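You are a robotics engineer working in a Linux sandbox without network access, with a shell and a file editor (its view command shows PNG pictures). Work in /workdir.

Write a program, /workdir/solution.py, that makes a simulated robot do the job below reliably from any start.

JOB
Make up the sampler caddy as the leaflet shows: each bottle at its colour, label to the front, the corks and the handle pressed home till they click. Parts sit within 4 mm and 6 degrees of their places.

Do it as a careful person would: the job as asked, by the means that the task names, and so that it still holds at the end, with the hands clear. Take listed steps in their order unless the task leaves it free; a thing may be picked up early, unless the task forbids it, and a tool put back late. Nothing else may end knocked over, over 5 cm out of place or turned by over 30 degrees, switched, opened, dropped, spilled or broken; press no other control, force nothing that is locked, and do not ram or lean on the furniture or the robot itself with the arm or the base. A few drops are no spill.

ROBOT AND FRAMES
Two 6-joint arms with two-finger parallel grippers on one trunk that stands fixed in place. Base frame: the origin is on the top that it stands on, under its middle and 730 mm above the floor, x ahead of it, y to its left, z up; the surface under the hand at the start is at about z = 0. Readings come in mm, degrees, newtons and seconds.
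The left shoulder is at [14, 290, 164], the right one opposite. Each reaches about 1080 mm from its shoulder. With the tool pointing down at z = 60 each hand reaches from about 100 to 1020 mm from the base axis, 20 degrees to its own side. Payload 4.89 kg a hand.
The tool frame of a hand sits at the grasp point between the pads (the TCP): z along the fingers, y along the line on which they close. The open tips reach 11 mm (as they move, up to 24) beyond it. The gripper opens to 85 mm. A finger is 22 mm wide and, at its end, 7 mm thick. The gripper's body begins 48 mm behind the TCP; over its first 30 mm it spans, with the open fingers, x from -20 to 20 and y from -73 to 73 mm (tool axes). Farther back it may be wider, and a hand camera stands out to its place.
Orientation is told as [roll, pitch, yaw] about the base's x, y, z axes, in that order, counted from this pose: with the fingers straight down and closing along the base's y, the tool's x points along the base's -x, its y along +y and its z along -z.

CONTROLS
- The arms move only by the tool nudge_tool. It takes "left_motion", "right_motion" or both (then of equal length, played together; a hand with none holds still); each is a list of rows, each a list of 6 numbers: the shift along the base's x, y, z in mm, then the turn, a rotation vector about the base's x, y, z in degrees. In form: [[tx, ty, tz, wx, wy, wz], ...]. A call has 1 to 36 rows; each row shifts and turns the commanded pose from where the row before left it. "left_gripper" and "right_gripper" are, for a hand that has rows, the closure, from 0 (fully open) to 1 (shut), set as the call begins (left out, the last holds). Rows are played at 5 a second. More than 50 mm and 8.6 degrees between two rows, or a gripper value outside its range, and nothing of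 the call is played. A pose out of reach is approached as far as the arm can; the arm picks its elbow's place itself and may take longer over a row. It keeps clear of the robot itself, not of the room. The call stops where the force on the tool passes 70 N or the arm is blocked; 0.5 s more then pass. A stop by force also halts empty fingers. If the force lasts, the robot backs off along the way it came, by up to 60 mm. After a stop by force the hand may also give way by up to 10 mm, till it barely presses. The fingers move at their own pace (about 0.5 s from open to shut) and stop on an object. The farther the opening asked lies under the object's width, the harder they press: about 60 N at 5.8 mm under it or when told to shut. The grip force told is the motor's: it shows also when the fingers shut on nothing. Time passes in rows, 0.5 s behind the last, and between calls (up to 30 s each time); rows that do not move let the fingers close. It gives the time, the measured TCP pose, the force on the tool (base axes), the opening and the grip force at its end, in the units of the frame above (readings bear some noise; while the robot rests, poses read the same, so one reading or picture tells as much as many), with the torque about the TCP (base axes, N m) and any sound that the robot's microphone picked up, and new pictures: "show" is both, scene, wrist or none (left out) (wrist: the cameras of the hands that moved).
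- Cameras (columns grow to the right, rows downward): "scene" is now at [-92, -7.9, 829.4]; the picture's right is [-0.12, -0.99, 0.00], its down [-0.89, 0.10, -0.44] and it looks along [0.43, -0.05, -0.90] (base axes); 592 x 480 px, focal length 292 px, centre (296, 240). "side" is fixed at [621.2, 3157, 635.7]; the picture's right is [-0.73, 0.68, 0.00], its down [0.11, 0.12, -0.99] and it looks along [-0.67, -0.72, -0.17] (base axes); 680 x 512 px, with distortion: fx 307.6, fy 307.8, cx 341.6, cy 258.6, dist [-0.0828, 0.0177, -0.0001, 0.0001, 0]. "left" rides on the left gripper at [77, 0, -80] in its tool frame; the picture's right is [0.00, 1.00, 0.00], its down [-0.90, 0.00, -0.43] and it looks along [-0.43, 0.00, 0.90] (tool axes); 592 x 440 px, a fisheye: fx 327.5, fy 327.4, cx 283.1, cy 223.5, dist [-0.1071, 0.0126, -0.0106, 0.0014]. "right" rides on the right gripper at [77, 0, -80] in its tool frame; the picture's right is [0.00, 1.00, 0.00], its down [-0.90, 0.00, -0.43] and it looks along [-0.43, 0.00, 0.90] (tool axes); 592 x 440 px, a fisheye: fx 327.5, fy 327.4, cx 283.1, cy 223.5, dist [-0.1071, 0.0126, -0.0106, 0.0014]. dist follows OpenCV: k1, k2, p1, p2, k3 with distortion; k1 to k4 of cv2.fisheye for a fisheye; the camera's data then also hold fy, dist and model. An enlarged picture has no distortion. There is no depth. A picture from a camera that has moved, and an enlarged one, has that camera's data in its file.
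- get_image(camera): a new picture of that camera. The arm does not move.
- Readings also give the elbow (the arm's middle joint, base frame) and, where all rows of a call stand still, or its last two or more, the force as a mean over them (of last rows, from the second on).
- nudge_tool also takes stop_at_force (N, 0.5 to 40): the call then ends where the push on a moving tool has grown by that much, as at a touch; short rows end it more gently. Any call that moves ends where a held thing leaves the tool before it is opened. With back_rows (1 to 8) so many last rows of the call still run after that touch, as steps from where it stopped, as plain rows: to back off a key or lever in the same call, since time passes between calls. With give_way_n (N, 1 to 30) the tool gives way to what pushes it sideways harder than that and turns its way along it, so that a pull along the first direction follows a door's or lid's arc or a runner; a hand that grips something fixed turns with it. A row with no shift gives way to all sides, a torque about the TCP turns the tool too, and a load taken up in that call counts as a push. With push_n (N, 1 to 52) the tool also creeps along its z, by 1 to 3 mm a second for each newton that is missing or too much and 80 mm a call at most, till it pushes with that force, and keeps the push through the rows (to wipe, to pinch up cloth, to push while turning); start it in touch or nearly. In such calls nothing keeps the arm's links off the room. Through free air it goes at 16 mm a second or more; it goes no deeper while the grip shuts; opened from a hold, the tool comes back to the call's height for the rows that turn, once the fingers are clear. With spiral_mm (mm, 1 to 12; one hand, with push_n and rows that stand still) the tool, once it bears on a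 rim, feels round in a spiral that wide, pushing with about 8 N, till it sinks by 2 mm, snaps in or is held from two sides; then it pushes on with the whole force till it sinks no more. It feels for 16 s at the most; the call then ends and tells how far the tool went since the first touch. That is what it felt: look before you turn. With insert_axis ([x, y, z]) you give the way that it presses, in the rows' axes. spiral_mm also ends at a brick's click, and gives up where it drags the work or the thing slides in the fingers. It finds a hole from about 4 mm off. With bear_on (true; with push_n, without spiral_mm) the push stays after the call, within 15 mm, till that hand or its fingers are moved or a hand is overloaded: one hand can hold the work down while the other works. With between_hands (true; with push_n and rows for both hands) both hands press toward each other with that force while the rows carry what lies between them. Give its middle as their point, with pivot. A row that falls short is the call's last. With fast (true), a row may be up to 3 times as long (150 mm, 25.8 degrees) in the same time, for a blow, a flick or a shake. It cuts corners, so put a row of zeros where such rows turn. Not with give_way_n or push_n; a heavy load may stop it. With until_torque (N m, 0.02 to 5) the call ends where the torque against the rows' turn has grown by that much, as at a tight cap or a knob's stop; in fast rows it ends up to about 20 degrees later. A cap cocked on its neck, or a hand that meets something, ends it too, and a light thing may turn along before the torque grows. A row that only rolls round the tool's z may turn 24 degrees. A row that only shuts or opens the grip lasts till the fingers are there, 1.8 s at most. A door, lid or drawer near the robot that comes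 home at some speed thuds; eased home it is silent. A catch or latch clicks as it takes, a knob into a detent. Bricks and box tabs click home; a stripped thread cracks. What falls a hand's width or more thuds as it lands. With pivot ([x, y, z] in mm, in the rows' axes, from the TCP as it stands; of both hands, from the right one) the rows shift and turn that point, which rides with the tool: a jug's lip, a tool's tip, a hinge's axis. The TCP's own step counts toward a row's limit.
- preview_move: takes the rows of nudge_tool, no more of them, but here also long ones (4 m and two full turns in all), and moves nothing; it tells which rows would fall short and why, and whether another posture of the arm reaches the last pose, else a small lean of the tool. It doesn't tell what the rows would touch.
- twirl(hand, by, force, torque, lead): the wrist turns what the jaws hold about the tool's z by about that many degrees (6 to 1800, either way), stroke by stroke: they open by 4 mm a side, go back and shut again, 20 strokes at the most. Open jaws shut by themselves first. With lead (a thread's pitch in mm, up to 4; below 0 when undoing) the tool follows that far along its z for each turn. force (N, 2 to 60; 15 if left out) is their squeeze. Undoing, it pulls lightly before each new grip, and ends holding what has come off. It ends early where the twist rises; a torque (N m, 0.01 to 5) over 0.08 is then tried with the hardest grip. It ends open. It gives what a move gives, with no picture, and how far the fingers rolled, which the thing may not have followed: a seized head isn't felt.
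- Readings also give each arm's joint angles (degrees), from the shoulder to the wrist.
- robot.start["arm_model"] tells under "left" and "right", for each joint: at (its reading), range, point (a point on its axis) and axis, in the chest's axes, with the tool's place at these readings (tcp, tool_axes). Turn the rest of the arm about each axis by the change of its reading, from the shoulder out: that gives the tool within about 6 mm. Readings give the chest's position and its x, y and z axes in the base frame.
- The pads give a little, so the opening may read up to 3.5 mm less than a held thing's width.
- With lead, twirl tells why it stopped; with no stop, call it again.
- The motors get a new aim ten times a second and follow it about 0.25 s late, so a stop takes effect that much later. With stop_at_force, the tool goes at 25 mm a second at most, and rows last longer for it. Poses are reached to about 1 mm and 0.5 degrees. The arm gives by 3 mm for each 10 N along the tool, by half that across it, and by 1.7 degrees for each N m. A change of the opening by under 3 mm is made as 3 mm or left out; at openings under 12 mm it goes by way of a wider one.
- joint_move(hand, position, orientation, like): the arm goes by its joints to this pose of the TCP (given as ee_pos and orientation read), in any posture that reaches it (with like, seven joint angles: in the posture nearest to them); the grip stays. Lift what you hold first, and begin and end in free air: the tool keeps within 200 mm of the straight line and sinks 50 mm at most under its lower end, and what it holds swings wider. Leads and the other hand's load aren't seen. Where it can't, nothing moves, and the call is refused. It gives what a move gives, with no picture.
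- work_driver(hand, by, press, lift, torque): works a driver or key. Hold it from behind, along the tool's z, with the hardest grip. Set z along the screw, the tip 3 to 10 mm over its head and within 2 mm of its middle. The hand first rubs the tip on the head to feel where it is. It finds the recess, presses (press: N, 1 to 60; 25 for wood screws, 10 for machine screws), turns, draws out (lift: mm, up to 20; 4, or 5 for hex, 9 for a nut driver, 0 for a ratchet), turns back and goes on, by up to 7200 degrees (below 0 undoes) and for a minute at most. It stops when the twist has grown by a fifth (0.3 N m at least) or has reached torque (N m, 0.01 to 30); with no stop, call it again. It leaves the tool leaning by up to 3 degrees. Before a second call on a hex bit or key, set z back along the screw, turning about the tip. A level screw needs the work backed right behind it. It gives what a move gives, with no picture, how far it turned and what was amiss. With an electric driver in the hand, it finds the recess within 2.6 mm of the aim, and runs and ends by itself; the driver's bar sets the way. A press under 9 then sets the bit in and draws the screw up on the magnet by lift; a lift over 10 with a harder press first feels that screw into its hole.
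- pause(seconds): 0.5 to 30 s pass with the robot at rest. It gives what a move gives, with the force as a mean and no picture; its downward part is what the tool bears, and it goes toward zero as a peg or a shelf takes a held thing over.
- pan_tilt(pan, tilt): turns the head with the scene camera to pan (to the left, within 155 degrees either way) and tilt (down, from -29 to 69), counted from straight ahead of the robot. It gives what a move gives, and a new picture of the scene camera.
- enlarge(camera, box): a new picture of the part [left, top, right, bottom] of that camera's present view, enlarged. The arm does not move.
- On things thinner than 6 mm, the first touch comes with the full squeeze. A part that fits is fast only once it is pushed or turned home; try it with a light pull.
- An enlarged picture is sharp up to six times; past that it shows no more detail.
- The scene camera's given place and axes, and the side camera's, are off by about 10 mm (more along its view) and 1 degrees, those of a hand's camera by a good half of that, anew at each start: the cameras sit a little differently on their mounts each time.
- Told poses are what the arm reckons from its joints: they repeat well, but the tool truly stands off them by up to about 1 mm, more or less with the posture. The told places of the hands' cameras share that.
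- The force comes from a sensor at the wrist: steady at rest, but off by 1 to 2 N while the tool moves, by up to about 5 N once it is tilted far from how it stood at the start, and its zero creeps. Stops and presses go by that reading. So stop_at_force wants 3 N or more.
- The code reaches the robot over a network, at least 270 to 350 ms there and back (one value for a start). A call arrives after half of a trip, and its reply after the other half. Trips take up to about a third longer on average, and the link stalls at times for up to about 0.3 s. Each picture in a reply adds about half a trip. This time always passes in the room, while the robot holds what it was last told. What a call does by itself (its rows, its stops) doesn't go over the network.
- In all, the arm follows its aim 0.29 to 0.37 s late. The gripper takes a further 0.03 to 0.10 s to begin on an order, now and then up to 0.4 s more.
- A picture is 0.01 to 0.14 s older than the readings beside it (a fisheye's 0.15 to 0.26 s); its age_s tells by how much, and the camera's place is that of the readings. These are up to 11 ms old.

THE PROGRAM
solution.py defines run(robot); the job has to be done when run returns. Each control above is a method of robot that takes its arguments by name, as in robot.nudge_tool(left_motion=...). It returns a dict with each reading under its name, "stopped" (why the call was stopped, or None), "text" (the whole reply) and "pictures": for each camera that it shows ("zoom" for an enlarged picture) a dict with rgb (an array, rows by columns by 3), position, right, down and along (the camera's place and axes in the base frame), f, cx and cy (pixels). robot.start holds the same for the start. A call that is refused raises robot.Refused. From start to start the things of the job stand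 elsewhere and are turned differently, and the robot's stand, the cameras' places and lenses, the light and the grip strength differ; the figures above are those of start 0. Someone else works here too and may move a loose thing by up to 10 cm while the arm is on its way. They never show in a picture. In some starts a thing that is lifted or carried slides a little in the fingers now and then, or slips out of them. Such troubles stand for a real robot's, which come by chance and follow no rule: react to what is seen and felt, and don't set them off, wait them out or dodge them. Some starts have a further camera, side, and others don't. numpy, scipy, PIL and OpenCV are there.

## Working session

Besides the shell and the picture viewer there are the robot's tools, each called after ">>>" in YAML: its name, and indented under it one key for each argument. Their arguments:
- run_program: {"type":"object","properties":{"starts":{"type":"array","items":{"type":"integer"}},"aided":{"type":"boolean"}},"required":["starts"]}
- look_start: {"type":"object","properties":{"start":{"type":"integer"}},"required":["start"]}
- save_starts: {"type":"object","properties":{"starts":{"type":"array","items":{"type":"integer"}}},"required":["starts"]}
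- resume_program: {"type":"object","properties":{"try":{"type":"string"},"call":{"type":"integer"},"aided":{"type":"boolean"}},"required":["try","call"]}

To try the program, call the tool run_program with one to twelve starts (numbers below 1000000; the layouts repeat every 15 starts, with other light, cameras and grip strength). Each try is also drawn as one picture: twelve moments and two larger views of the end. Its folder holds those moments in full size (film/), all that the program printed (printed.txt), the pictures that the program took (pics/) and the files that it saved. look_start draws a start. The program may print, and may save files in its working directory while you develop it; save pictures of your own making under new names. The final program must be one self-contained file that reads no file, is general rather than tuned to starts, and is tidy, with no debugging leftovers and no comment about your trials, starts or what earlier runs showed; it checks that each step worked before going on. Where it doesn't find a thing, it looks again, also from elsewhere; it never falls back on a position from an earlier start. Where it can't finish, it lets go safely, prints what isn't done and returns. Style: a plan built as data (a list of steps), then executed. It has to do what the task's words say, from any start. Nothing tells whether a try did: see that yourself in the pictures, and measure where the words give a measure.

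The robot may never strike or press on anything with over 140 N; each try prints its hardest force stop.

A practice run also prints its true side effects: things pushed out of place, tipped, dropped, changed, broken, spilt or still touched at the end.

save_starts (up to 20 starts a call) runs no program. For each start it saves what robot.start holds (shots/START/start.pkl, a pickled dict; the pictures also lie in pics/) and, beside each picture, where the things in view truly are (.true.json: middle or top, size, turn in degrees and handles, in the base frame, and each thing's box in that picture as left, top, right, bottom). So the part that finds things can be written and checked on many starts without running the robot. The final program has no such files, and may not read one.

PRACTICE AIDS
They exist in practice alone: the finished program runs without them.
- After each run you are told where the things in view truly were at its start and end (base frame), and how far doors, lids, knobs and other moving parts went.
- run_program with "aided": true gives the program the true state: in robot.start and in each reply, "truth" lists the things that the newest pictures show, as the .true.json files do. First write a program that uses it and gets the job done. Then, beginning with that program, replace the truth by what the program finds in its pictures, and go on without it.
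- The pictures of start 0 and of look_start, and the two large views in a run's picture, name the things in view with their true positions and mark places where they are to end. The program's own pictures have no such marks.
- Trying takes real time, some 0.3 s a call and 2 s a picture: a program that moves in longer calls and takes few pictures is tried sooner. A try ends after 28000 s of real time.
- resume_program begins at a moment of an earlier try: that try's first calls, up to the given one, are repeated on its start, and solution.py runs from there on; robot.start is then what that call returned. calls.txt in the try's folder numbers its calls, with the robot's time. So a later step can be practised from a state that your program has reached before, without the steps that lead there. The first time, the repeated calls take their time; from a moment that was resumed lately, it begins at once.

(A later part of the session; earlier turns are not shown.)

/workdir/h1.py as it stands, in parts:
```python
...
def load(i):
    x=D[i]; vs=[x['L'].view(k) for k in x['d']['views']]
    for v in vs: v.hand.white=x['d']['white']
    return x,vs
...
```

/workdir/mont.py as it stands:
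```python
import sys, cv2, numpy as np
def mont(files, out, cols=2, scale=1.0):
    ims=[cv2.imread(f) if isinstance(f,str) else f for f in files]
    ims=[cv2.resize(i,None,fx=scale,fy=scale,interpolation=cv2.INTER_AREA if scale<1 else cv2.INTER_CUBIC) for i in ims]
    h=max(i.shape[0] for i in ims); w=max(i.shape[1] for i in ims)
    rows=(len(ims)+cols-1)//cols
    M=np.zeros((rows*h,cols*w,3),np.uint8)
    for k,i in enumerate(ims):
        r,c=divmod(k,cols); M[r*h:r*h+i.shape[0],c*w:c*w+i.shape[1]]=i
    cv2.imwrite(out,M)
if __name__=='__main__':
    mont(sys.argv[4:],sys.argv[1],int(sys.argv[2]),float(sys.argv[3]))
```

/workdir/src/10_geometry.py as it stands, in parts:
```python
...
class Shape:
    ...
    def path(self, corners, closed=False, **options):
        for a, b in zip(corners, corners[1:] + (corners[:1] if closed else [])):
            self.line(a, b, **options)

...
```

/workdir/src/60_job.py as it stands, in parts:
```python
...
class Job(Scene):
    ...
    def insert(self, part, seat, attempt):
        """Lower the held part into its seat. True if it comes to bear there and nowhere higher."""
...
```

>>> run_program:
  starts: [187,188,189,190,191,202,203,204,205,206]
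  aided: false

```text
start 187: the program ran to its end; ended at 751 s after 317 calls; force stops 0; side effects: none; picture: runs/033_start187/film.png
truly, at the start (base frame, mm): sampler caddy middle [302.0, -22.0, 56.0], turned 13.0 degrees; caddy divider middle [209.0, -307.0, 37.0], turned -89.0 degrees; caddy divider middle [211.0, -367.0, 37.0], turned -89.0 degrees; caddy divider middle [212.0, -427.0, 37.0], turned -89.0 degrees; lemon sampler bottle middle [262.0, 189.0, 76.0], turned 60.0 degrees; melon sampler bottle middle [289.0, 335.0, 76.0], turned -101.0 degrees; pistachio sampler bottle middle [269.0, 121.0, 76.0], turned -89.0 degrees; aniseed sampler bottle middle [283.0, 264.0, 76.0], turned -97.0 degrees; neck yoke middle [294.0, -365.0, 19.0], turned -89.0 degrees; wood topped cork middle [172.0, 204.0, 23.0], turned -95.0 degrees; wood topped cork middle [184.0, 339.0, 23.0], turned -95.0 degrees; wood topped cork middle [165.0, 136.0, 23.0], turned -95.0 degrees; wood topped cork middle [178.0, 272.0, 23.0], turned -95.0 degrees; caddy handle middle [376.0, -364.0, 61.0], turned -89.0 degrees; sampler leaflet middle [542.0, -61.0, 133.0], turned -90.0 degrees; lemon print tea towel middle [493.0, 323.0, 18.0], its own corners [[584.0, 344.0, 1.0], [452.0, 434.0, 1.0], [437.0, 181.0, 1.0], [632.0, 314.0, 1.0]], 31% lying open
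truly, at the end (base frame, mm): sampler caddy middle [300.0, -26.0, 56.0], turned 15.0 degrees; caddy divider middle [254.0, -38.0, 37.0], turned -165.0 degrees; lemon sampler bottle middle [233.0, -44.0, 76.0], turned 14.0 degrees; melon sampler bottle middle [277.0, -32.0, 76.0], turned 15.0 degrees; pistachio sampler bottle middle [324.0, -20.0, 76.0], turned 15.0 degrees; aniseed sampler bottle middle [368.0, -9.0, 76.0], turned 15.0 degrees; neck yoke middle [300.0, -26.0, 115.0], turned 15.0 degrees; wood topped cork middle [324.0, -20.0, 143.0], turned -149.0 degrees; wood topped cork middle [368.0, -9.0, 143.0], turned 159.0 degrees; wood topped cork middle [277.0, -32.0, 143.0], turned -105.0 degrees; wood topped cork middle [233.0, -44.0, 143.0], turned 148.0 degrees; caddy handle middle [300.0, -26.0, 151.0], turned -165.0 degrees
The caddy is made up.

start 188: the program ran to its end; ended at 754 s after 312 calls; force stops 0; side effects: none; picture: runs/033_start188/film.png
truly, at the start (base frame, mm): sampler caddy middle [284.0, -93.0, 56.0], turned 167.0 degrees; caddy divider middle [234.0, -311.0, 37.0], turned -77.0 degrees; caddy divider middle [247.0, -370.0, 37.0], turned -77.0 degrees; caddy divider middle [260.0, -428.0, 37.0], turned -77.0 degrees; lemon sampler bottle middle [215.0, 163.0, 76.0], turned -80.0 degrees; melon sampler bottle middle [195.0, 304.0, 76.0], turned -88.0 degrees; pistachio sampler bottle middle [225.0, 92.0, 76.0], turned -76.0 degrees; aniseed sampler bottle middle [185.0, 233.0, 76.0], turned -56.0 degrees; neck yoke middle [328.0, -351.0, 19.0], turned -77.0 degrees; wood topped cork middle [111.0, 150.0, 23.0], turned -82.0 degrees; wood topped cork middle [92.0, 284.0, 23.0], turned -82.0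 degrees; wood topped cork middle [120.0, 82.0, 23.0], turned -82.0 degrees; wood topped cork middle [101.0, 217.0, 23.0], turned -82.0 degrees; caddy handle middle [408.0, -333.0, 61.0], turned -77.0 degrees; sampler leaflet middle [518.0, -42.0, 133.0], turned -75.0 degrees; lemon print tea towel middle [377.0, 357.0, 18.0], its own corners [[462.0, 397.0, 1.0], [314.0, 456.0, 1.0], [353.0, 207.0, 1.0], [515.0, 377.0, 1.0]], 31% lying open
truly, at the end (base frame, mm): sampler caddy middle [283.0, -93.0, 56.0], turned 166.0 degrees; lemon sampler bottle middle [351.0, -109.0, 76.0], turned 165.0 degrees; pistachio sampler bottle middle [260.0, -87.0, 76.0], turned 166.0 degrees; aniseed sampler bottle middle [215.0, -75.0, 76.0], turned 165.0 degrees; neck yoke middle [283.0, -93.0, 115.0], turned -14.0 degrees; wood topped cork middle [307.0, -98.0, 143.0], turned -88.0 degrees; wood topped cork middle [215.0, -75.0, 143.0], turned -7.0 degrees; wood topped cork middle [260.0, -87.0, 143.0], turned -80.0 degrees; wood topped cork middle [351.0, -109.0, 143.0], turned -28.0 degrees; caddy handle middle [283.0, -93.0, 151.0], turned -14.0 degrees
The caddy is made up.

start 189: the program ran to its end; ended at 877 s after 377 calls; force stops 0; side effects: none; picture: runs/033_start189/film.png
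truly, at the start (base frame, mm): sampler caddy middle [324.0, -29.0, 56.0], turned -179.0 degrees; caddy divider middle [301.0, -268.0, 37.0], turned -82.0 degrees; caddy divider middle [309.0, -328.0, 37.0], turned -82.0 degrees; caddy divider middle [318.0, -387.0, 37.0], turned -82.0 degrees; lemon sampler bottle middle [294.0, 222.0, 76.0], turned -72.0 degrees; melon sampler bottle middle [254.0, 359.0, 76.0], turned -80.0 degrees; pistachio sampler bottle middle [296.0, 159.0, 76.0], turned 157.0 degrees; aniseed sampler bottle middle [274.0, 291.0, 76.0], turned -76.0 degrees; neck yoke middle [391.0, -316.0, 19.0], turned -82.0 degrees; wood topped cork middle [193.0, 194.0, 23.0], turned -74.0 degrees; wood topped cork middle [155.0, 325.0, 23.0], turned -74.0 degrees; wood topped cork middle [212.0, 129.0, 23.0], turned -74.0 degrees; wood topped cork middle [174.0, 260.0, 23.0], turned -74.0 degrees; caddy handle middle [473.0, -305.0, 61.0], turned -82.0 degrees; sampler leaflet middle [573.0, 6.0, 133.0], turned -76.0 degrees; lemon print tea towel middle [468.0, 382.0, 18.0], its own corners [[554.0, 420.0, 1.0], [408.0, 483.0, 1.0], [440.0, 232.0, 1.0], [607.0, 398.0, 1.0]], 31% lying open
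truly, at the end (base frame, mm): sampler caddy middle [327.0, -29.0, 56.0], turned -179.0 degrees; melon sampler bottle middle [351.0, -28.0, 76.0], turned -178.0 degrees; pistachio sampler bottle middle [304.0, -31.0, 76.0], turned -179.0 degrees; neck yoke middle [328.0, -29.0, 115.0], turned 1.0 degrees; wood topped cork middle [351.0, -28.0, 143.0], turned -62.0 degrees; wood topped cork middle [304.0, -31.0, 143.0], turned -1.0 degrees; wood topped cork middle [257.0, -31.0, 143.0], turned -96.0 degrees; wood topped cork middle [398.0, -27.0, 143.0], turned -15.0 degrees; caddy handle middle [327.0, -29.0, 151.0], turned 1.0 degrees
fit the divider at 47 mm: the left hand did not get through: stopped in row 7 (left hand): the held thing left the tool; the commanded pose is now the measured one
fit the divider at 47 mm: the divider has slipped out
The caddy is made up.

start 190: the program ran to its end; ended at 742 s after 326 calls; force stops 0; side effects: none; picture: runs/033_start190/film.png
truly, at the start (base frame, mm): sampler caddy middle [369.0, -74.0, 56.0], turned -166.0 degrees; caddy divider middle [306.0, -310.0, 37.0], turned -85.0 degrees; caddy divider middle [312.0, -369.0, 37.0], turned -85.0 degrees; caddy divider middle [317.0, -429.0, 37.0], turned -85.0 degrees; lemon sampler bottle middle [332.0, 170.0, 76.0], turned -95.0 degrees; melon sampler bottle middle [350.0, 311.0, 76.0], turned -103.0 degrees; pistachio sampler bottle middle [323.0, 99.0, 76.0], turned -91.0 degrees; aniseed sampler bottle middle [341.0, 240.0, 76.0], turned -99.0 degrees; neck yoke middle [395.0, -362.0, 19.0], turned -85.0 degrees; wood topped cork middle [228.0, 185.0, 23.0], turned -97.0 degrees; wood topped cork middle [246.0, 320.0, 23.0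], turned -97.0 degrees; wood topped cork middle [220.0, 117.0, 23.0], turned -97.0 degrees; wood topped cork middle [237.0, 252.0, 23.0], turned -97.0 degrees; caddy handle middle [476.0, -354.0, 61.0], turned -85.0 degrees; sampler leaflet middle [616.0, -89.0, 133.0], turned -81.0 degrees; lemon print tea towel middle [545.0, 339.0, 18.0], its own corners [[635.0, 366.0, 1.0], [497.0, 446.0, 1.0], [500.0, 194.0, 1.0], [685.0, 339.0, 1.0]], 31% lying open
truly, at the end (base frame, mm): sampler caddy middle [368.0, -76.0, 56.0], turned -168.0 degrees; lemon sampler bottle middle [436.0, -61.0, 76.0], turned -168.0 degrees; melon sampler bottle middle [390.0, -71.0, 76.0], turned -168.0 degrees; pistachio sampler bottle middle [345.0, -82.0, 76.0], turned -168.0 degrees; aniseed sampler bottle middle [298.0, -92.0, 76.0], turned -168.0 degrees; neck yoke middle [367.0, -76.0, 115.0], turned 12.0 degrees; wood topped cork middle [436.0, -61.0, 143.0], turned -124.0 degrees; wood topped cork middle [390.0, -71.0, 143.0], turned -73.0 degrees; wood topped cork middle [298.0, -92.0, 143.0], turned -112.0 degrees; wood topped cork middle [345.0, -82.0, 143.0], turned -79.0 degrees; caddy handle middle [368.0, -76.0, 151.0], turned -168.0 degrees
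The caddy is made up.

start 191: the program ran to its end; ended at 706 s after 314 calls; force stops 0; side effects: none; picture: runs/033_start191/film.png
truly, at the start (base frame, mm): sampler caddy middle [353.0, -17.0, 56.0], turned -85.0 degrees; caddy divider middle [286.0, -234.0, 37.0], turned -82.0 degrees; caddy divider middle [294.0, -293.0, 37.0], turned -82.0 degrees; caddy divider middle [302.0, -353.0, 37.0], turned -82.0 degrees; lemon sampler bottle middle [310.0, 268.0, 76.0], turned -8.0 degrees; melon sampler bottle middle [307.0, 411.0, 76.0], turned -89.0 degrees; pistachio sampler bottle middle [315.0, 196.0, 76.0], turned 0.0 degrees; aniseed sampler bottle middle [316.0, 340.0, 76.0], turned -85.0 degrees; neck yoke middle [376.0, -282.0, 19.0], turned -82.0 degrees; wood topped cork middle [220.0, 258.0, 23.0], turned -83.0 degrees; wood topped cork middle [203.0, 393.0, 23.0], turned -83.0 degrees; wood topped cork middle [228.0, 190.0, 23.0], turned -83.0 degrees; wood topped cork middle [212.0, 325.0, 23.0], turned -83.0 degrees; caddy handle middle [457.0, -271.0, 61.0], turned -82.0 degrees; lemon print tea towel middle [503.0, 406.0, 18.0], its own corners [[592.0, 436.0, 1.0], [452.0, 511.0, 1.0], [463.0, 259.0, 1.0], [643.0, 411.0, 1.0]], 31% lying open; bottle board middle [275.0, 299.0, 12.0], turned -83.0 degrees
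truly, at the end (base frame, mm): sampler caddy middle [354.0, -16.0, 56.0], turned -85.0 degrees; caddy divider middle [349.0, 31.0, 37.0], turned -85.0 degrees; lemon sampler bottle middle [348.0, 54.0, 76.0], turned -84.0 degrees; melon sampler bottle middle [352.0, 7.0, 76.0], turned -84.0 degrees; pistachio sampler bottle middle [356.0, -40.0, 76.0], turned -85.0 degrees; aniseed sampler bottle middle [361.0, -87.0, 76.0], turned -85.0 degrees; neck yoke middle [353.0, -16.0, 115.0], turned -85.0 degrees; wood topped cork middle [348.0, 54.0, 143.0], turned -112.0 degrees; wood topped cork middle [356.0, -40.0, 143.0], turned -144.0 degrees; wood topped cork middle [352.0, 7.0, 143.0], turned -95.0 degrees; wood topped cork middle [361.0, -87.0, 143.0], turned -131.0 degrees; caddy handle middle [354.0, -16.0, 151.0], turned -85.0 degrees
The caddy is made up.

start 202: the program ran to its end; ended at 726 s after 316 calls; force stops 0; side effects: none; picture: runs/033_start202/film.png
truly, at the start (base frame, mm): sampler caddy middle [302.0, -22.0, 56.0], turned 13.0 degrees; caddy divider middle [209.0, -307.0, 37.0], turned -89.0 degrees; caddy divider middle [211.0, -367.0, 37.0], turned -89.0 degrees; caddy divider middle [212.0, -427.0, 37.0], turned -89.0 degrees; lemon sampler bottle middle [262.0, 189.0, 76.0], turned 60.0 degrees; melon sampler bottle middle [289.0, 335.0, 76.0], turned -101.0 degrees; pistachio sampler bottle middle [269.0, 121.0, 76.0], turned -89.0 degrees; aniseed sampler bottle middle [283.0, 264.0, 76.0], turned -97.0 degrees; neck yoke middle [294.0, -365.0, 19.0], turned -89.0 degrees; wood topped cork middle [172.0, 204.0, 23.0], turned -95.0 degrees; wood topped cork middle [184.0, 339.0, 23.0], turned -95.0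 degrees; wood topped cork middle [165.0, 136.0, 23.0], turned -95.0 degrees; wood topped cork middle [178.0, 272.0, 23.0], turned -95.0 degrees; caddy handle middle [376.0, -364.0, 61.0], turned -89.0 degrees; sampler leaflet middle [542.0, -61.0, 133.0], turned -90.0 degrees; lemon print tea towel middle [493.0, 323.0, 18.0], its own corners [[584.0, 344.0, 1.0], [452.0, 434.0, 1.0], [437.0, 181.0, 1.0], [632.0, 314.0, 1.0]], 31% lying open
truly, at the end (base frame, mm): sampler caddy middle [303.0, -21.0, 56.0], turned 13.0 degrees; caddy divider middle [304.0, -21.0, 37.0], turned 13.0 degrees; lemon sampler bottle middle [235.0, -37.0, 76.0], turned 11.0 degrees; melon sampler bottle middle [281.0, -27.0, 76.0], turned 12.0 degrees; pistachio sampler bottle middle [327.0, -16.0, 76.0], turned 12.0 degrees; aniseed sampler bottle middle [373.0, -6.0, 76.0], turned 13.0 degrees; neck yoke middle [303.0, -22.0, 115.0], turned 13.0 degrees; wood topped cork middle [235.0, -37.0, 143.0], turned -48.0 degrees; wood topped cork middle [373.0, -6.0, 143.0], turned -38.0 degrees; wood topped cork middle [281.0, -27.0, 143.0], turned -103.0 degrees; wood topped cork middle [327.0, -16.0, 143.0], turned -34.0 degrees; caddy handle middle [303.0, -21.0, 151.0], turned 12.0 degrees
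The caddy is made up.

start 203: the program ran to its end; ended at 830 s after 355 calls; force stops 0; side effects: none; picture: runs/033_start203/film.png
truly, at the start (base frame, mm): sampler caddy middle [284.0, -93.0, 56.0], turned 167.0 degrees; caddy divider middle [234.0, -311.0, 37.0], turned -77.0 degrees; caddy divider middle [247.0, -370.0, 37.0], turned -77.0 degrees; caddy divider middle [260.0, -428.0, 37.0], turned -77.0 degrees; lemon sampler bottle middle [215.0, 162.0, 76.0], turned -80.0 degrees; melon sampler bottle middle [195.0, 304.0, 76.0], turned -88.0 degrees; pistachio sampler bottle middle [225.0, 92.0, 76.0], turned -76.0 degrees; aniseed sampler bottle middle [185.0, 233.0, 76.0], turned -56.0 degrees; neck yoke middle [328.0, -351.0, 19.0], turned -77.0 degrees; wood topped cork middle [111.0, 150.0, 23.0], turned -82.0 degrees; wood topped cork middle [92.0, 284.0, 23.0], turned -82.0 degrees; wood topped cork middle [120.0, 82.0, 23.0], turned -82.0 degrees; wood topped cork middle [101.0, 217.0, 23.0], turned -82.0 degrees; caddy handle middle [408.0, -333.0, 61.0], turned -77.0 degrees; sampler leaflet middle [518.0, -42.0, 133.0], turned -75.0 degrees; lemon print tea towel middle [377.0, 357.0, 18.0], its own corners [[462.0, 397.0, 1.0], [314.0, 456.0, 1.0], [353.0, 206.0, 1.0], [515.0, 377.0, 1.0]], 31% lying open
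truly, at the end (base frame, mm): sampler caddy middle [284.0, -93.0, 56.0], turned 166.0 degrees; pistachio sampler bottle middle [261.0, -88.0, 76.0], turned 166.0 degrees; neck yoke middle [284.0, -93.0, 115.0], turned -14.0 degrees; wood topped cork middle [353.0, -112.0, 143.0], turned -90.0 degrees; wood topped cork middle [215.0, -75.0, 143.0], turned -17.0 degrees; wood topped cork middle [261.0, -88.0, 143.0], turned -92.0 degrees; wood topped cork middle [307.0, -100.0, 143.0], turned -1.0 degrees; caddy handle middle [284.0, -93.0, 151.0], turned -14.0 degrees
fit the divider at -47 mm: the left hand did not get through: stopped in row 8 (left hand): the held thing left the tool; the commanded pose is now the measured one
The caddy is made up.

start 204: the program ran to its end; ended at 744 s after 330 calls; force stops 0; side effects: none; picture: runs/033_start204/film.png
truly, at the start (base frame, mm): sampler caddy middle [324.0, -29.0, 56.0], turned -179.0 degrees; caddy divider middle [301.0, -268.0, 37.0], turned -82.0 degrees; caddy divider middle [309.0, -328.0, 37.0], turned -82.0 degrees; caddy divider middle [318.0, -387.0, 37.0], turned -82.0 degrees; lemon sampler bottle middle [294.0, 222.0, 76.0], turned -72.0 degrees; melon sampler bottle middle [254.0, 359.0, 76.0], turned -80.0 degrees; pistachio sampler bottle middle [296.0, 159.0, 76.0], turned 157.0 degrees; aniseed sampler bottle middle [274.0, 291.0, 76.0], turned -76.0 degrees; neck yoke middle [391.0, -316.0, 19.0], turned -82.0 degrees; wood topped cork middle [193.0, 194.0, 23.0], turned -74.0 degrees; wood topped cork middle [155.0, 325.0, 23.0], turned -74.0 degrees; wood topped cork middle [212.0, 129.0, 23.0], turned -74.0 degrees; wood topped cork middle [174.0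, 260.0, 23.0], turned -74.0 degrees; caddy handle middle [473.0, -305.0, 61.0], turned -82.0 degrees; sampler leaflet middle [573.0, 6.0, 133.0], turned -76.0 degrees; lemon print tea towel middle [468.0, 382.0, 18.0], its own corners [[554.0, 420.0, 1.0], [408.0, 483.0, 1.0], [440.0, 232.0, 1.0], [607.0, 398.0, 1.0]], 31% lying open
truly, at the end (base frame, mm): sampler caddy middle [324.0, -29.0, 56.0], turned 180.0 degrees; caddy divider middle [324.0, -29.0, 37.0], turned 0.0 degrees; melon sampler bottle middle [348.0, -29.0, 76.0], turned 180.0 degrees; pistachio sampler bottle middle [300.0, -30.0, 76.0], turned 180.0 degrees; neck yoke middle [324.0, -29.0, 115.0], turned 0.0 degrees; wood topped cork middle [348.0, -29.0, 143.0], turned -58.0 degrees; wood topped cork middle [252.0, -29.0, 143.0], turned 0.0 degrees; wood topped cork middle [300.0, -30.0, 143.0], turned -92.0 degrees; wood topped cork middle [394.0, -29.0, 143.0], turned -29.0 degrees; caddy handle middle [324.0, -29.0, 151.0], turned 0.0 degrees
The caddy is made up.

start 205: the program ran to its end; ended at 730 s after 314 calls; force stops 0; side effects: none; picture: runs/033_start205/film.png
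truly, at the start (base frame, mm): sampler caddy middle [369.0, -74.0, 56.0], turned -166.0 degrees; caddy divider middle [306.0, -310.0, 37.0], turned -85.0 degrees; caddy divider middle [312.0, -369.0, 37.0], turned -85.0 degrees; caddy divider middle [317.0, -429.0, 37.0], turned -85.0 degrees; lemon sampler bottle middle [332.0, 170.0, 76.0], turned -95.0 degrees; melon sampler bottle middle [350.0, 311.0, 76.0], turned -103.0 degrees; pistachio sampler bottle middle [323.0, 99.0, 76.0], turned -91.0 degrees; aniseed sampler bottle middle [341.0, 240.0, 76.0], turned -99.0 degrees; neck yoke middle [395.0, -362.0, 19.0], turned -85.0 degrees; wood topped cork middle [228.0, 185.0, 23.0], turned -97.0 degrees; wood topped cork middle [246.0, 320.0, 23.0], turned -97.0 degrees; wood topped cork middle [220.0, 117.0, 23.0], turned -97.0 degrees; wood topped cork middle [237.0, 252.0, 23.0], turned -97.0 degrees; caddy handle middle [476.0, -354.0, 61.0], turned -85.0 degrees; sampler leaflet middle [616.0, -89.0, 133.0], turned -81.0 degrees; lemon print tea towel middle [545.0, 339.0, 18.0], its own corners [[635.0, 366.0, 1.0], [497.0, 446.0, 1.0], [500.0, 194.0, 1.0], [685.0, 339.0, 1.0]], 31% lying open
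truly, at the end (base frame, mm): sampler caddy middle [368.0, -77.0, 56.0], turned -167.0 degrees; lemon sampler bottle middle [436.0, -62.0, 76.0], turned -167.0 degrees; melon sampler bottle middle [391.0, -72.0, 76.0], turned -167.0 degrees; pistachio sampler bottle middle [345.0, -83.0, 76.0], turned -167.0 degrees; aniseed sampler bottle middle [299.0, -94.0, 76.0], turned -167.0 degrees; neck yoke middle [367.0, -78.0, 115.0], turned 13.0 degrees; wood topped cork middle [391.0, -72.0, 143.0], turned -114.0 degrees; wood topped cork middle [436.0, -62.0, 143.0], turned -60.0 degrees; wood topped cork middle [299.0, -94.0, 143.0], turned -117.0 degrees; wood topped cork middle [345.0, -83.0, 143.0], turned -69.0 degrees; caddy handle middle [368.0, -77.0, 151.0], turned -167.0 degrees
The caddy is made up.

start 206: the program ran to its end; ended at 738 s after 314 calls; force stops 0; side effects: none; picture: runs/033_start206/film.png
truly, at the start (base frame, mm): sampler caddy middle [353.0, -17.0, 56.0], turned -85.0 degrees; caddy divider middle [286.0, -234.0, 37.0], turned -82.0 degrees; caddy divider middle [294.0, -293.0, 37.0], turned -82.0 degrees; caddy divider middle [302.0, -353.0, 37.0], turned -82.0 degrees; lemon sampler bottle middle [310.0, 268.0, 76.0], turned -8.0 degrees; melon sampler bottle middle [307.0, 411.0, 76.0], turned -89.0 degrees; pistachio sampler bottle middle [315.0, 196.0, 76.0], turned 0.0 degrees; aniseed sampler bottle middle [316.0, 340.0, 76.0], turned -85.0 degrees; neck yoke middle [376.0, -282.0, 19.0], turned -82.0 degrees; wood topped cork middle [220.0, 258.0, 23.0], turned -83.0 degrees; wood topped cork middle [203.0, 393.0, 23.0], turned -83.0 degrees; wood topped cork middle [228.0, 190.0, 23.0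], turned -83.0 degrees; wood topped cork middle [212.0, 325.0, 23.0], turned -83.0 degrees; caddy handle middle [457.0, -271.0, 61.0], turned -82.0 degrees; lemon print tea towel middle [503.0, 406.0, 18.0], its own corners [[592.0, 436.0, 1.0], [452.0, 511.0, 1.0], [463.0, 259.0, 1.0], [643.0, 411.0, 1.0]], 31% lying open; sampler leaflet middle [565.0, 46.0, 133.0], turned -84.0 degrees
truly, at the end (base frame, mm): sampler caddy middle [353.0, -15.0, 56.0], turned -85.0 degrees; caddy divider middle [349.0, 31.0, 37.0], turned -85.0 degrees; lemon sampler bottle middle [347.0, 56.0, 76.0], turned -85.0 degrees; melon sampler bottle middle [352.0, 8.0, 76.0], turned -84.0 degrees; pistachio sampler bottle middle [356.0, -39.0, 76.0], turned -85.0 degrees; aniseed sampler bottle middle [360.0, -86.0, 76.0], turned -85.0 degrees; neck yoke middle [353.0, -16.0, 115.0], turned -85.0 degrees; wood topped cork middle [347.0, 56.0, 143.0], turned -114.0 degrees; wood topped cork middle [356.0, -39.0, 143.0], turned -151.0 degrees; wood topped cork middle [352.0, 8.0, 143.0], turned -98.0 degrees; wood topped cork middle [360.0, -86.0, 143.0], turned -136.0 degrees; caddy handle middle [353.0, -15.0, 151.0], turned -85.0 degrees
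The caddy is made up.
```

```bash
cd /workdir && cat > /tmp/pick.py <<'E'
import glob,cv2,numpy as np,sys,json
sys.path.insert(0,'/workdir')
from mont import mont
ends={187:(300,-26,15),188:(283,-93,166),189:(327,-29,-179),190:(368,-76,-168),191:(354,-16,-85),202:(303,-21,13),203:(284,-93,166),204:(324,-29,180),205:(368,-77,-167),206:(353,-15,-85)}
A=[];B=[]
for s,(x,y,a) in ends.items():
    fs=[f for f in sorted(glob.glob(f'runs/033_start{s}/pics/*.png')) if not f.split('/')[-1].startswith('000')]
    def yellow(f):
        h=cv2.cvtColor(cv2.imread(f),cv2.COLOR_BGR2HSV); return ((h[...,0]>20)&(h[...,0]<33)&(h[...,1]>130)&(h[...,2]>110)).mean()
    def over(f):
        d=json.load(open(f[:-4]+'.json')); p=np.array(d['position']); return np.hypot(p[0]-x,p[1]-y)<165
    k=next(i for i,f in enumerate(fs) if i>35 and 'zoom' not in f and yellow(f)>0.06 and not over(f))
    j=max(i for i in range(k) if over(fs[i]))
    # groups of pictures taken over the caddy
    lasts=[i for i in range(k) if over(fs[i]) and not over(fs[i+1])]
    for L,i in ((A,j),(B,lasts[-5])):
        im=cv2.imread(fs[i]); cv2.putText(im,f'{s} {fs[i].split("/")[-1][:3]}',(5,28),0,1,(0,0,255),2); L.append(im)
mont(A,'/tmp/A.png',4,0.66); mont(B,'/tmp/B.png',4,0.66)
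E
python3 /tmp/pick.py
```

```text
Traceback (most recent call last):
  File "/tmp/pick.py", line 12, in <module>
    k=next(i for i,f in enumerate(fs) if i>35 and 'zoom' not in f and yellow(f)>0.06 and not over(f))
StopIteration
```

View /tmp/A.png

```text
The path /tmp/A.png does not exist. Please provide a valid path.
```

View /tmp/B.png

```text
The path /tmp/B.png does not exist. Please provide a valid path.
```

```bash
cd /workdir && cat > /tmp/pick.py <<'E'
import glob,cv2,numpy as np,sys,json
sys.path.insert(0,'/workdir')
from mont import mont
ends={187:(300,-26,15),188:(283,-93,166),189:(327,-29,-179),190:(368,-76,-168),191:(354,-16,-85),202:(303,-21,13),203:(284,-93,166),204:(324,-29,180),205:(368,-77,-167),206:(353,-15,-85)}
A=[];B=[]
for s,(x,y,a) in ends.items():
    fs=[f for f in sorted(glob.glob(f'runs/033_start{s}/pics/*.png')) if not f.split('/')[-1].startswith('000')]
    def yellow(f):
        h=cv2.cvtColor(cv2.imread(f),cv2.COLOR_BGR2HSV)[:,200:390]; return ((h[...,0]>20)&(h[...,0]<33)&(h[...,1]>125)&(h[...,2]>90)).mean()
    def over(f):
        d=json.load(open(f[:-4]+'.json')); p=np.array(d['position']); return abs(p[1]-y)<(150 if abs(a)!=85 else 170) and p[2]<400
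    k=next(i for i,f in enumerate(fs) if i>35 and 'zoom' not in f and yellow(f)>0.2)
    j=max(i for i in range(k) if over(fs[i]))
    lasts=[i for i in range(k) if over(fs[i]) and not over(fs[i+1])]
    print(s,fs[k][-12:],[fs[i][-12:-9] for i in lasts])
    for L,i in ((A,j),(B,lasts[-5])):
        im=cv2.imread(fs[i]); cv2.putText(im,f'{s} {fs[i].split("/")[-1][:3]}',(5,28),0,1,(0,0,255),2); L.append(im)
mont(A,'/tmp/A.png',4,0.66); mont(B,'/tmp/B.png',4,0.66)
E
python3 /tmp/pick.py
```

```text
187 226_left.png ['021', '045', '073', '099', '128', '147', '192', '214']
188 218_left.png ['021', '046', '073', '096', '122', '142', '169', '192', '213']
189 288_left.png ['021', '046', '073', '097', '122', '165', '190', '209', '234', '257', '264', '282']
190 232_left.png ['021', '046', '075', '098', '119', '150', '176', '198', '227']
191 217_left.png ['014', '021', '049', '072', '097', '123', '143', '193', '212']
202 222_left.png ['010', '021', '046', '078', '102', '128', '147', '194', '216']
203 264_left.png ['021', '046', '072', '079', '089', '114', '135', '163', '182', '210', '233', '253']
204 237_left.png ['021', '045', '072', '097', '123', '143', '171', '197', '215', '231']
205 220_left.png ['021', '045', '072', '095', '126', '145', '170', '193', '215']
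206 226_left.png ['014', '021', '050', '074', '097', '123', '143', '195', '215']
```

View /tmp/A.png

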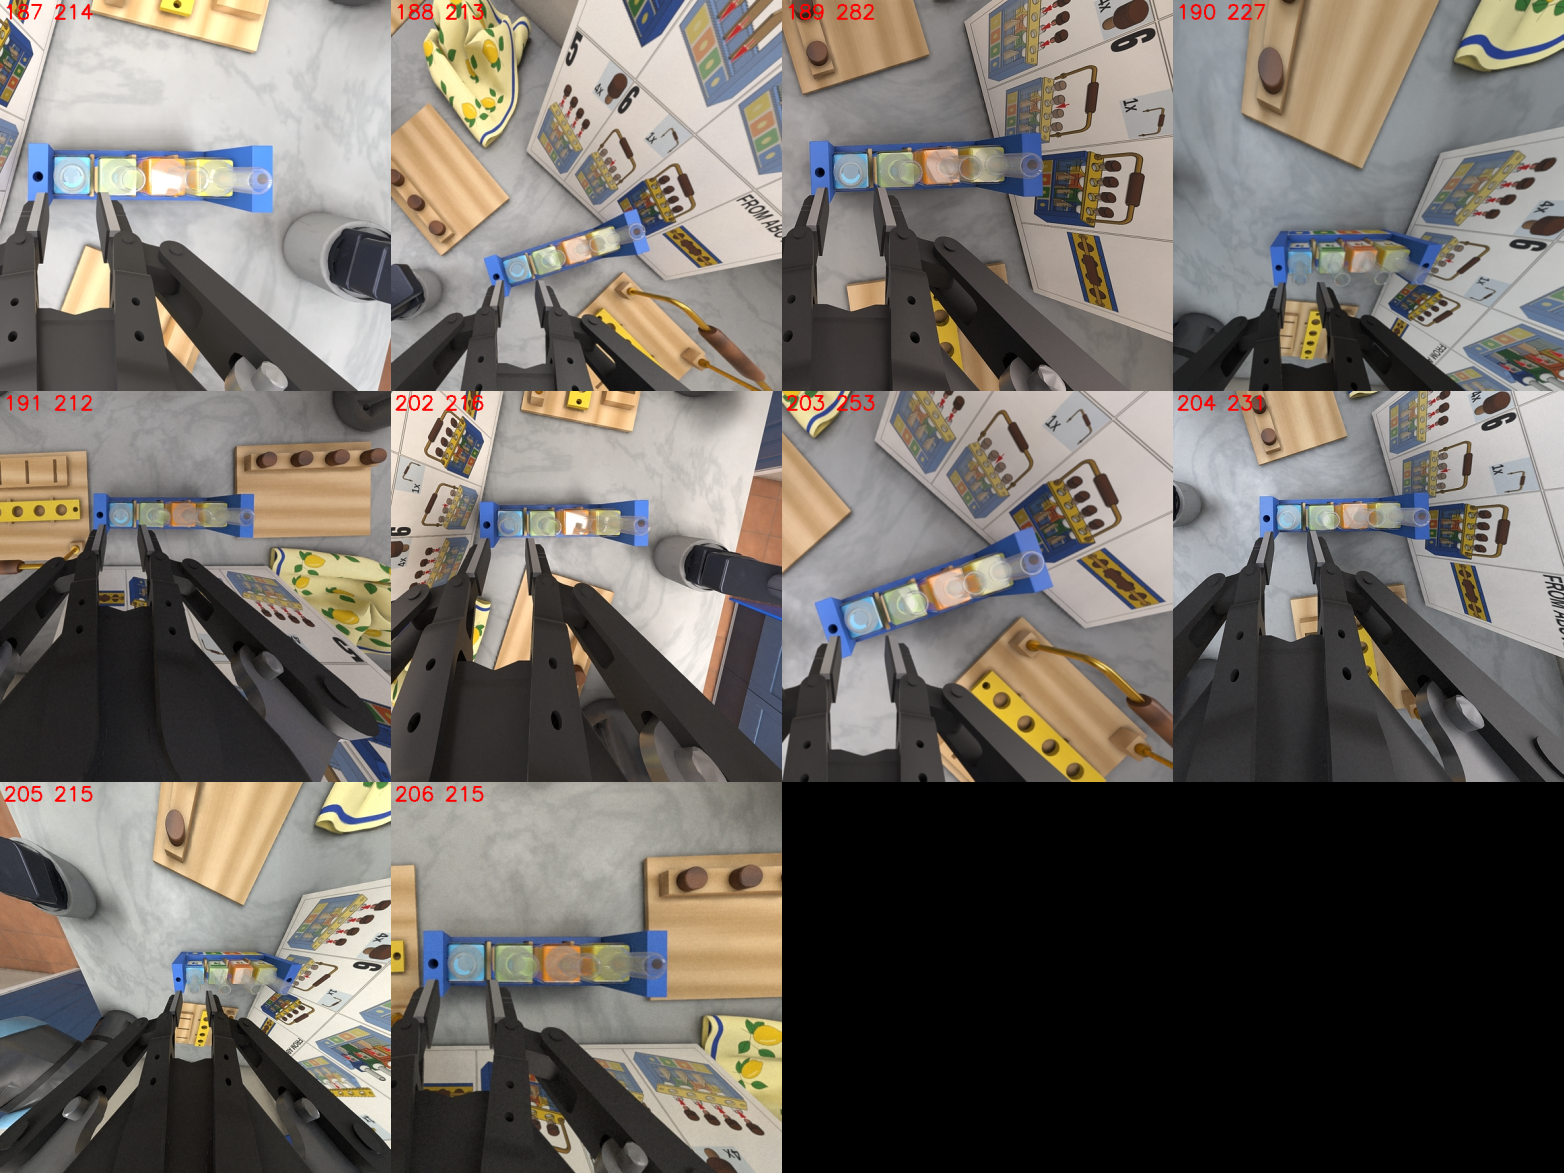

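```bash
cd /workdir && python3 - <<'E'
import glob,cv2
from mont import mont
L=[]
for s,n in {187:128,188:122,189:190,190:119,191:123,202:128,203:163,204:123,205:126,206:123}.items():
    im=cv2.imread(glob.glob(f'runs/033_start{s}/pics/{n:03d}_*.png')[0]); cv2.putText(im,f'{s} {n}',(5,28),0,1,(0,0,255),2); L.append(im)
mont(L,'/tmp/B.png',4,0.66)
E
```

```text
(no output)
```

View /tmp/B.png

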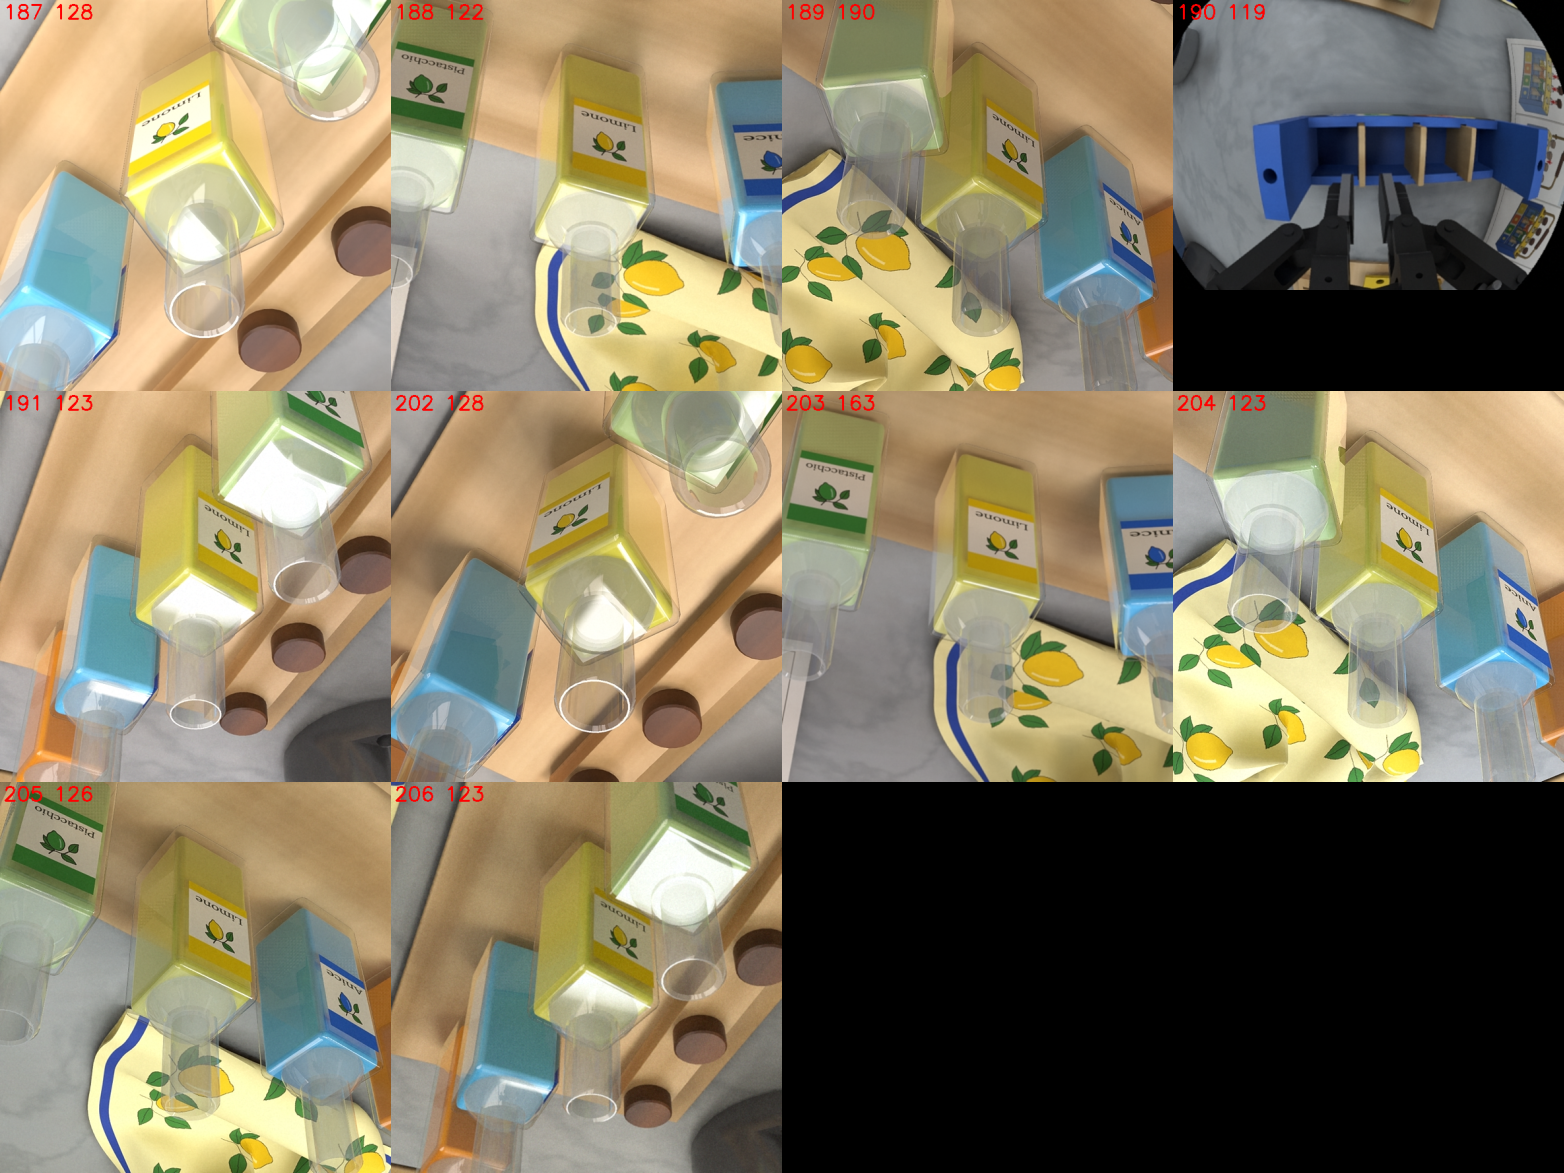

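```bash
cd /workdir && python3 - <<'E'
import glob,cv2
from mont import mont
L=[]
def pics(s): return [f for f in sorted(glob.glob(f'runs/033_start{s}/pics/*.png')) if not f.split('/')[-1].startswith('000')]
def tag(s,f):
    im=cv2.imread(f); cv2.putText(im,f'{s} {f.split("/")[-1][:3]}',(5,36),0,1.3,(0,0,255),3); return im
for s,n in {187:128,188:122,189:190,190:120,191:123,202:128,203:163,204:123,205:126,206:123}.items():
    L.append(tag(s,[f for f in pics(s) if int(f.split('/')[-1][:3])<n][-1]))
mont(L,'/tmp/B.png',5,0.52)
L=[]
for s,ns in {188:[169],189:[209,282],203:[182,210,253],204:[143,231]}.items():
    for n in ns:
        fs=[f for f in pics(s) if int(f.split('/')[-1][:3])<=n]
        L+= [tag(s,f) for f in fs[-4:]]
mont(L,'/tmp/C.png',8,0.36)
E
```

```text
(no output)
```

View /tmp/B.png

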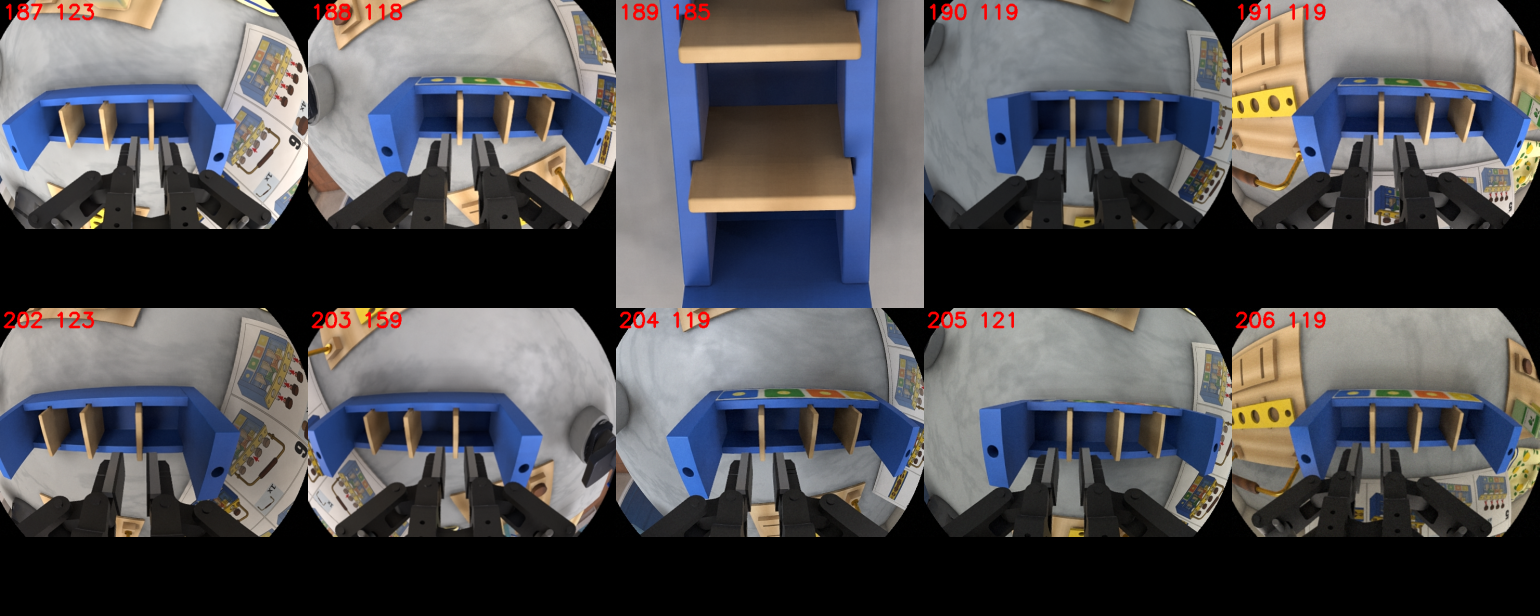

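View /tmp/C.png

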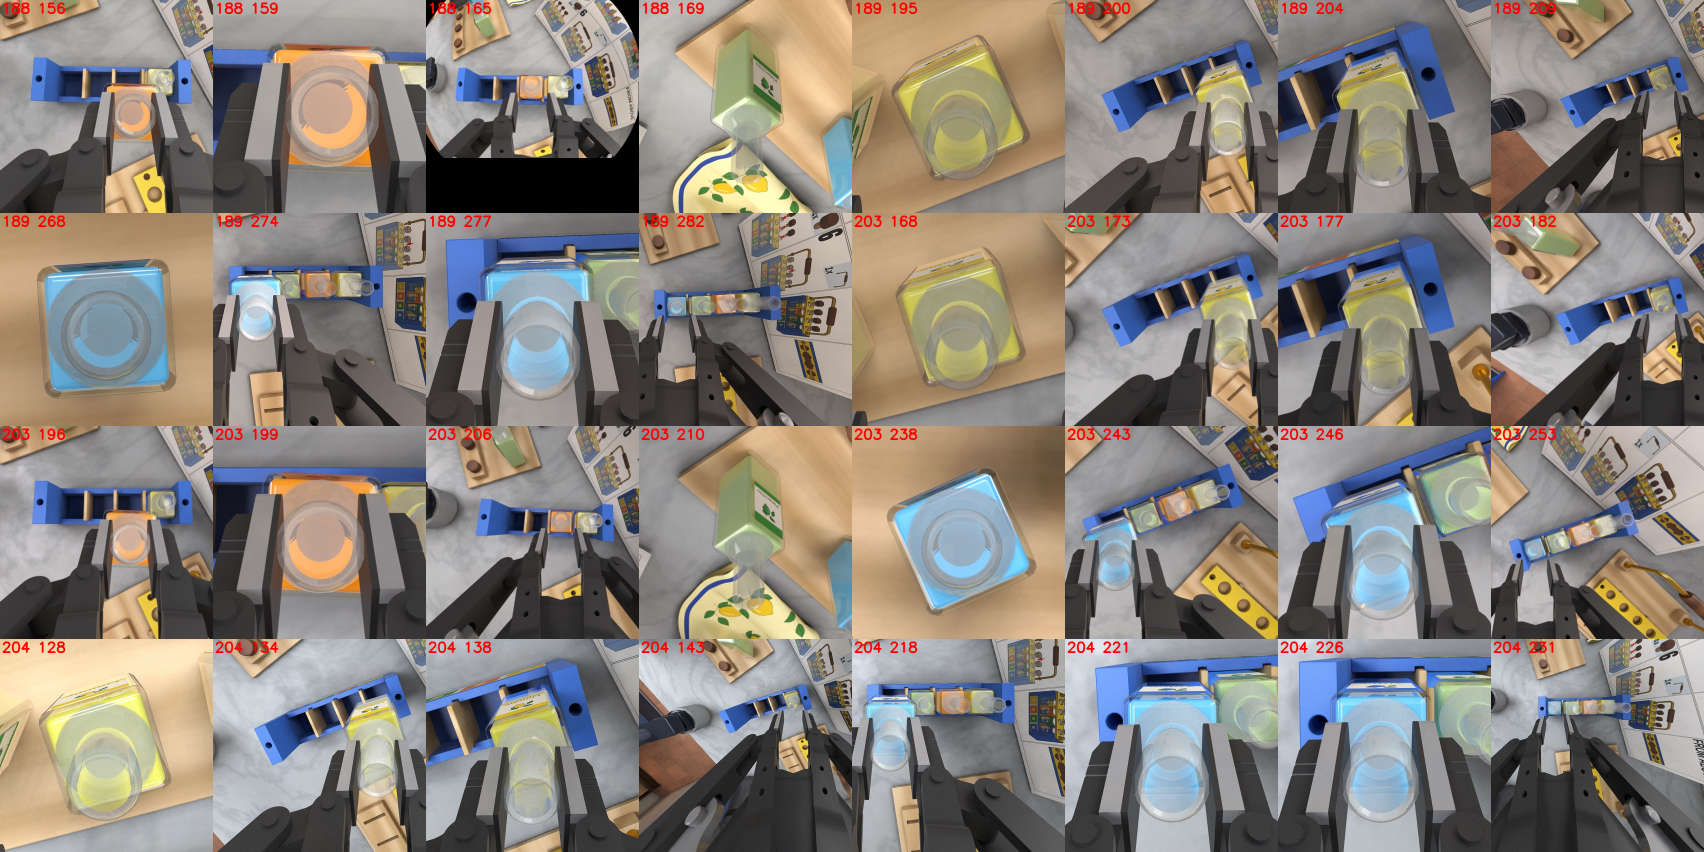

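```bash
cd /workdir && python3 - <<'E'
import glob,cv2
from mont import mont
def pics(s): return [f for f in sorted(glob.glob(f'runs/033_start{s}/pics/*.png')) if not f.split('/')[-1].startswith('000')]
def tag(s,f):
    im=cv2.imread(f); cv2.putText(im,f'{s} {f.split("/")[-1][:3]}',(5,36),0,1.3,(0,0,255),3); return im
L=[]
for s,(a,b) in {188:(175,190),203:(216,231)}.items():
    L+=[tag(s,f) for f in pics(s) if a<int(f.split('/')[-1][:3])<=b][:3]
mont(L,'/tmp/C.png',3,0.85)
E
cmp solution.py old/final_v11.py && echo same; grep -n "open(\|pickle\|truth\|imwrite\|# dev" solution.py; sed -n 1,18p solution.py
```

```text
same
"""Makes up the sampler caddy: dividers, bottles, yoke, corks and handle, in the leaflet's order (see PLAN).

The parts are found and measured by fitting edge models to the pictures of the hands' cameras. Each is looked at
before it is taken, in the fingers and in its seat; one that has moved or slipped out is searched for and taken again.
"""
import contextlib
import itertools
from dataclasses import dataclass

import cv2
import numpy as np
from scipy.spatial.transform import Rotation

# ---------------------------------------------------------------- geometry (mm, degrees)

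EX, EY, EZ = np.eye(3)
DOWN = np.diag([-1.0, 1.0, -1.0])
```

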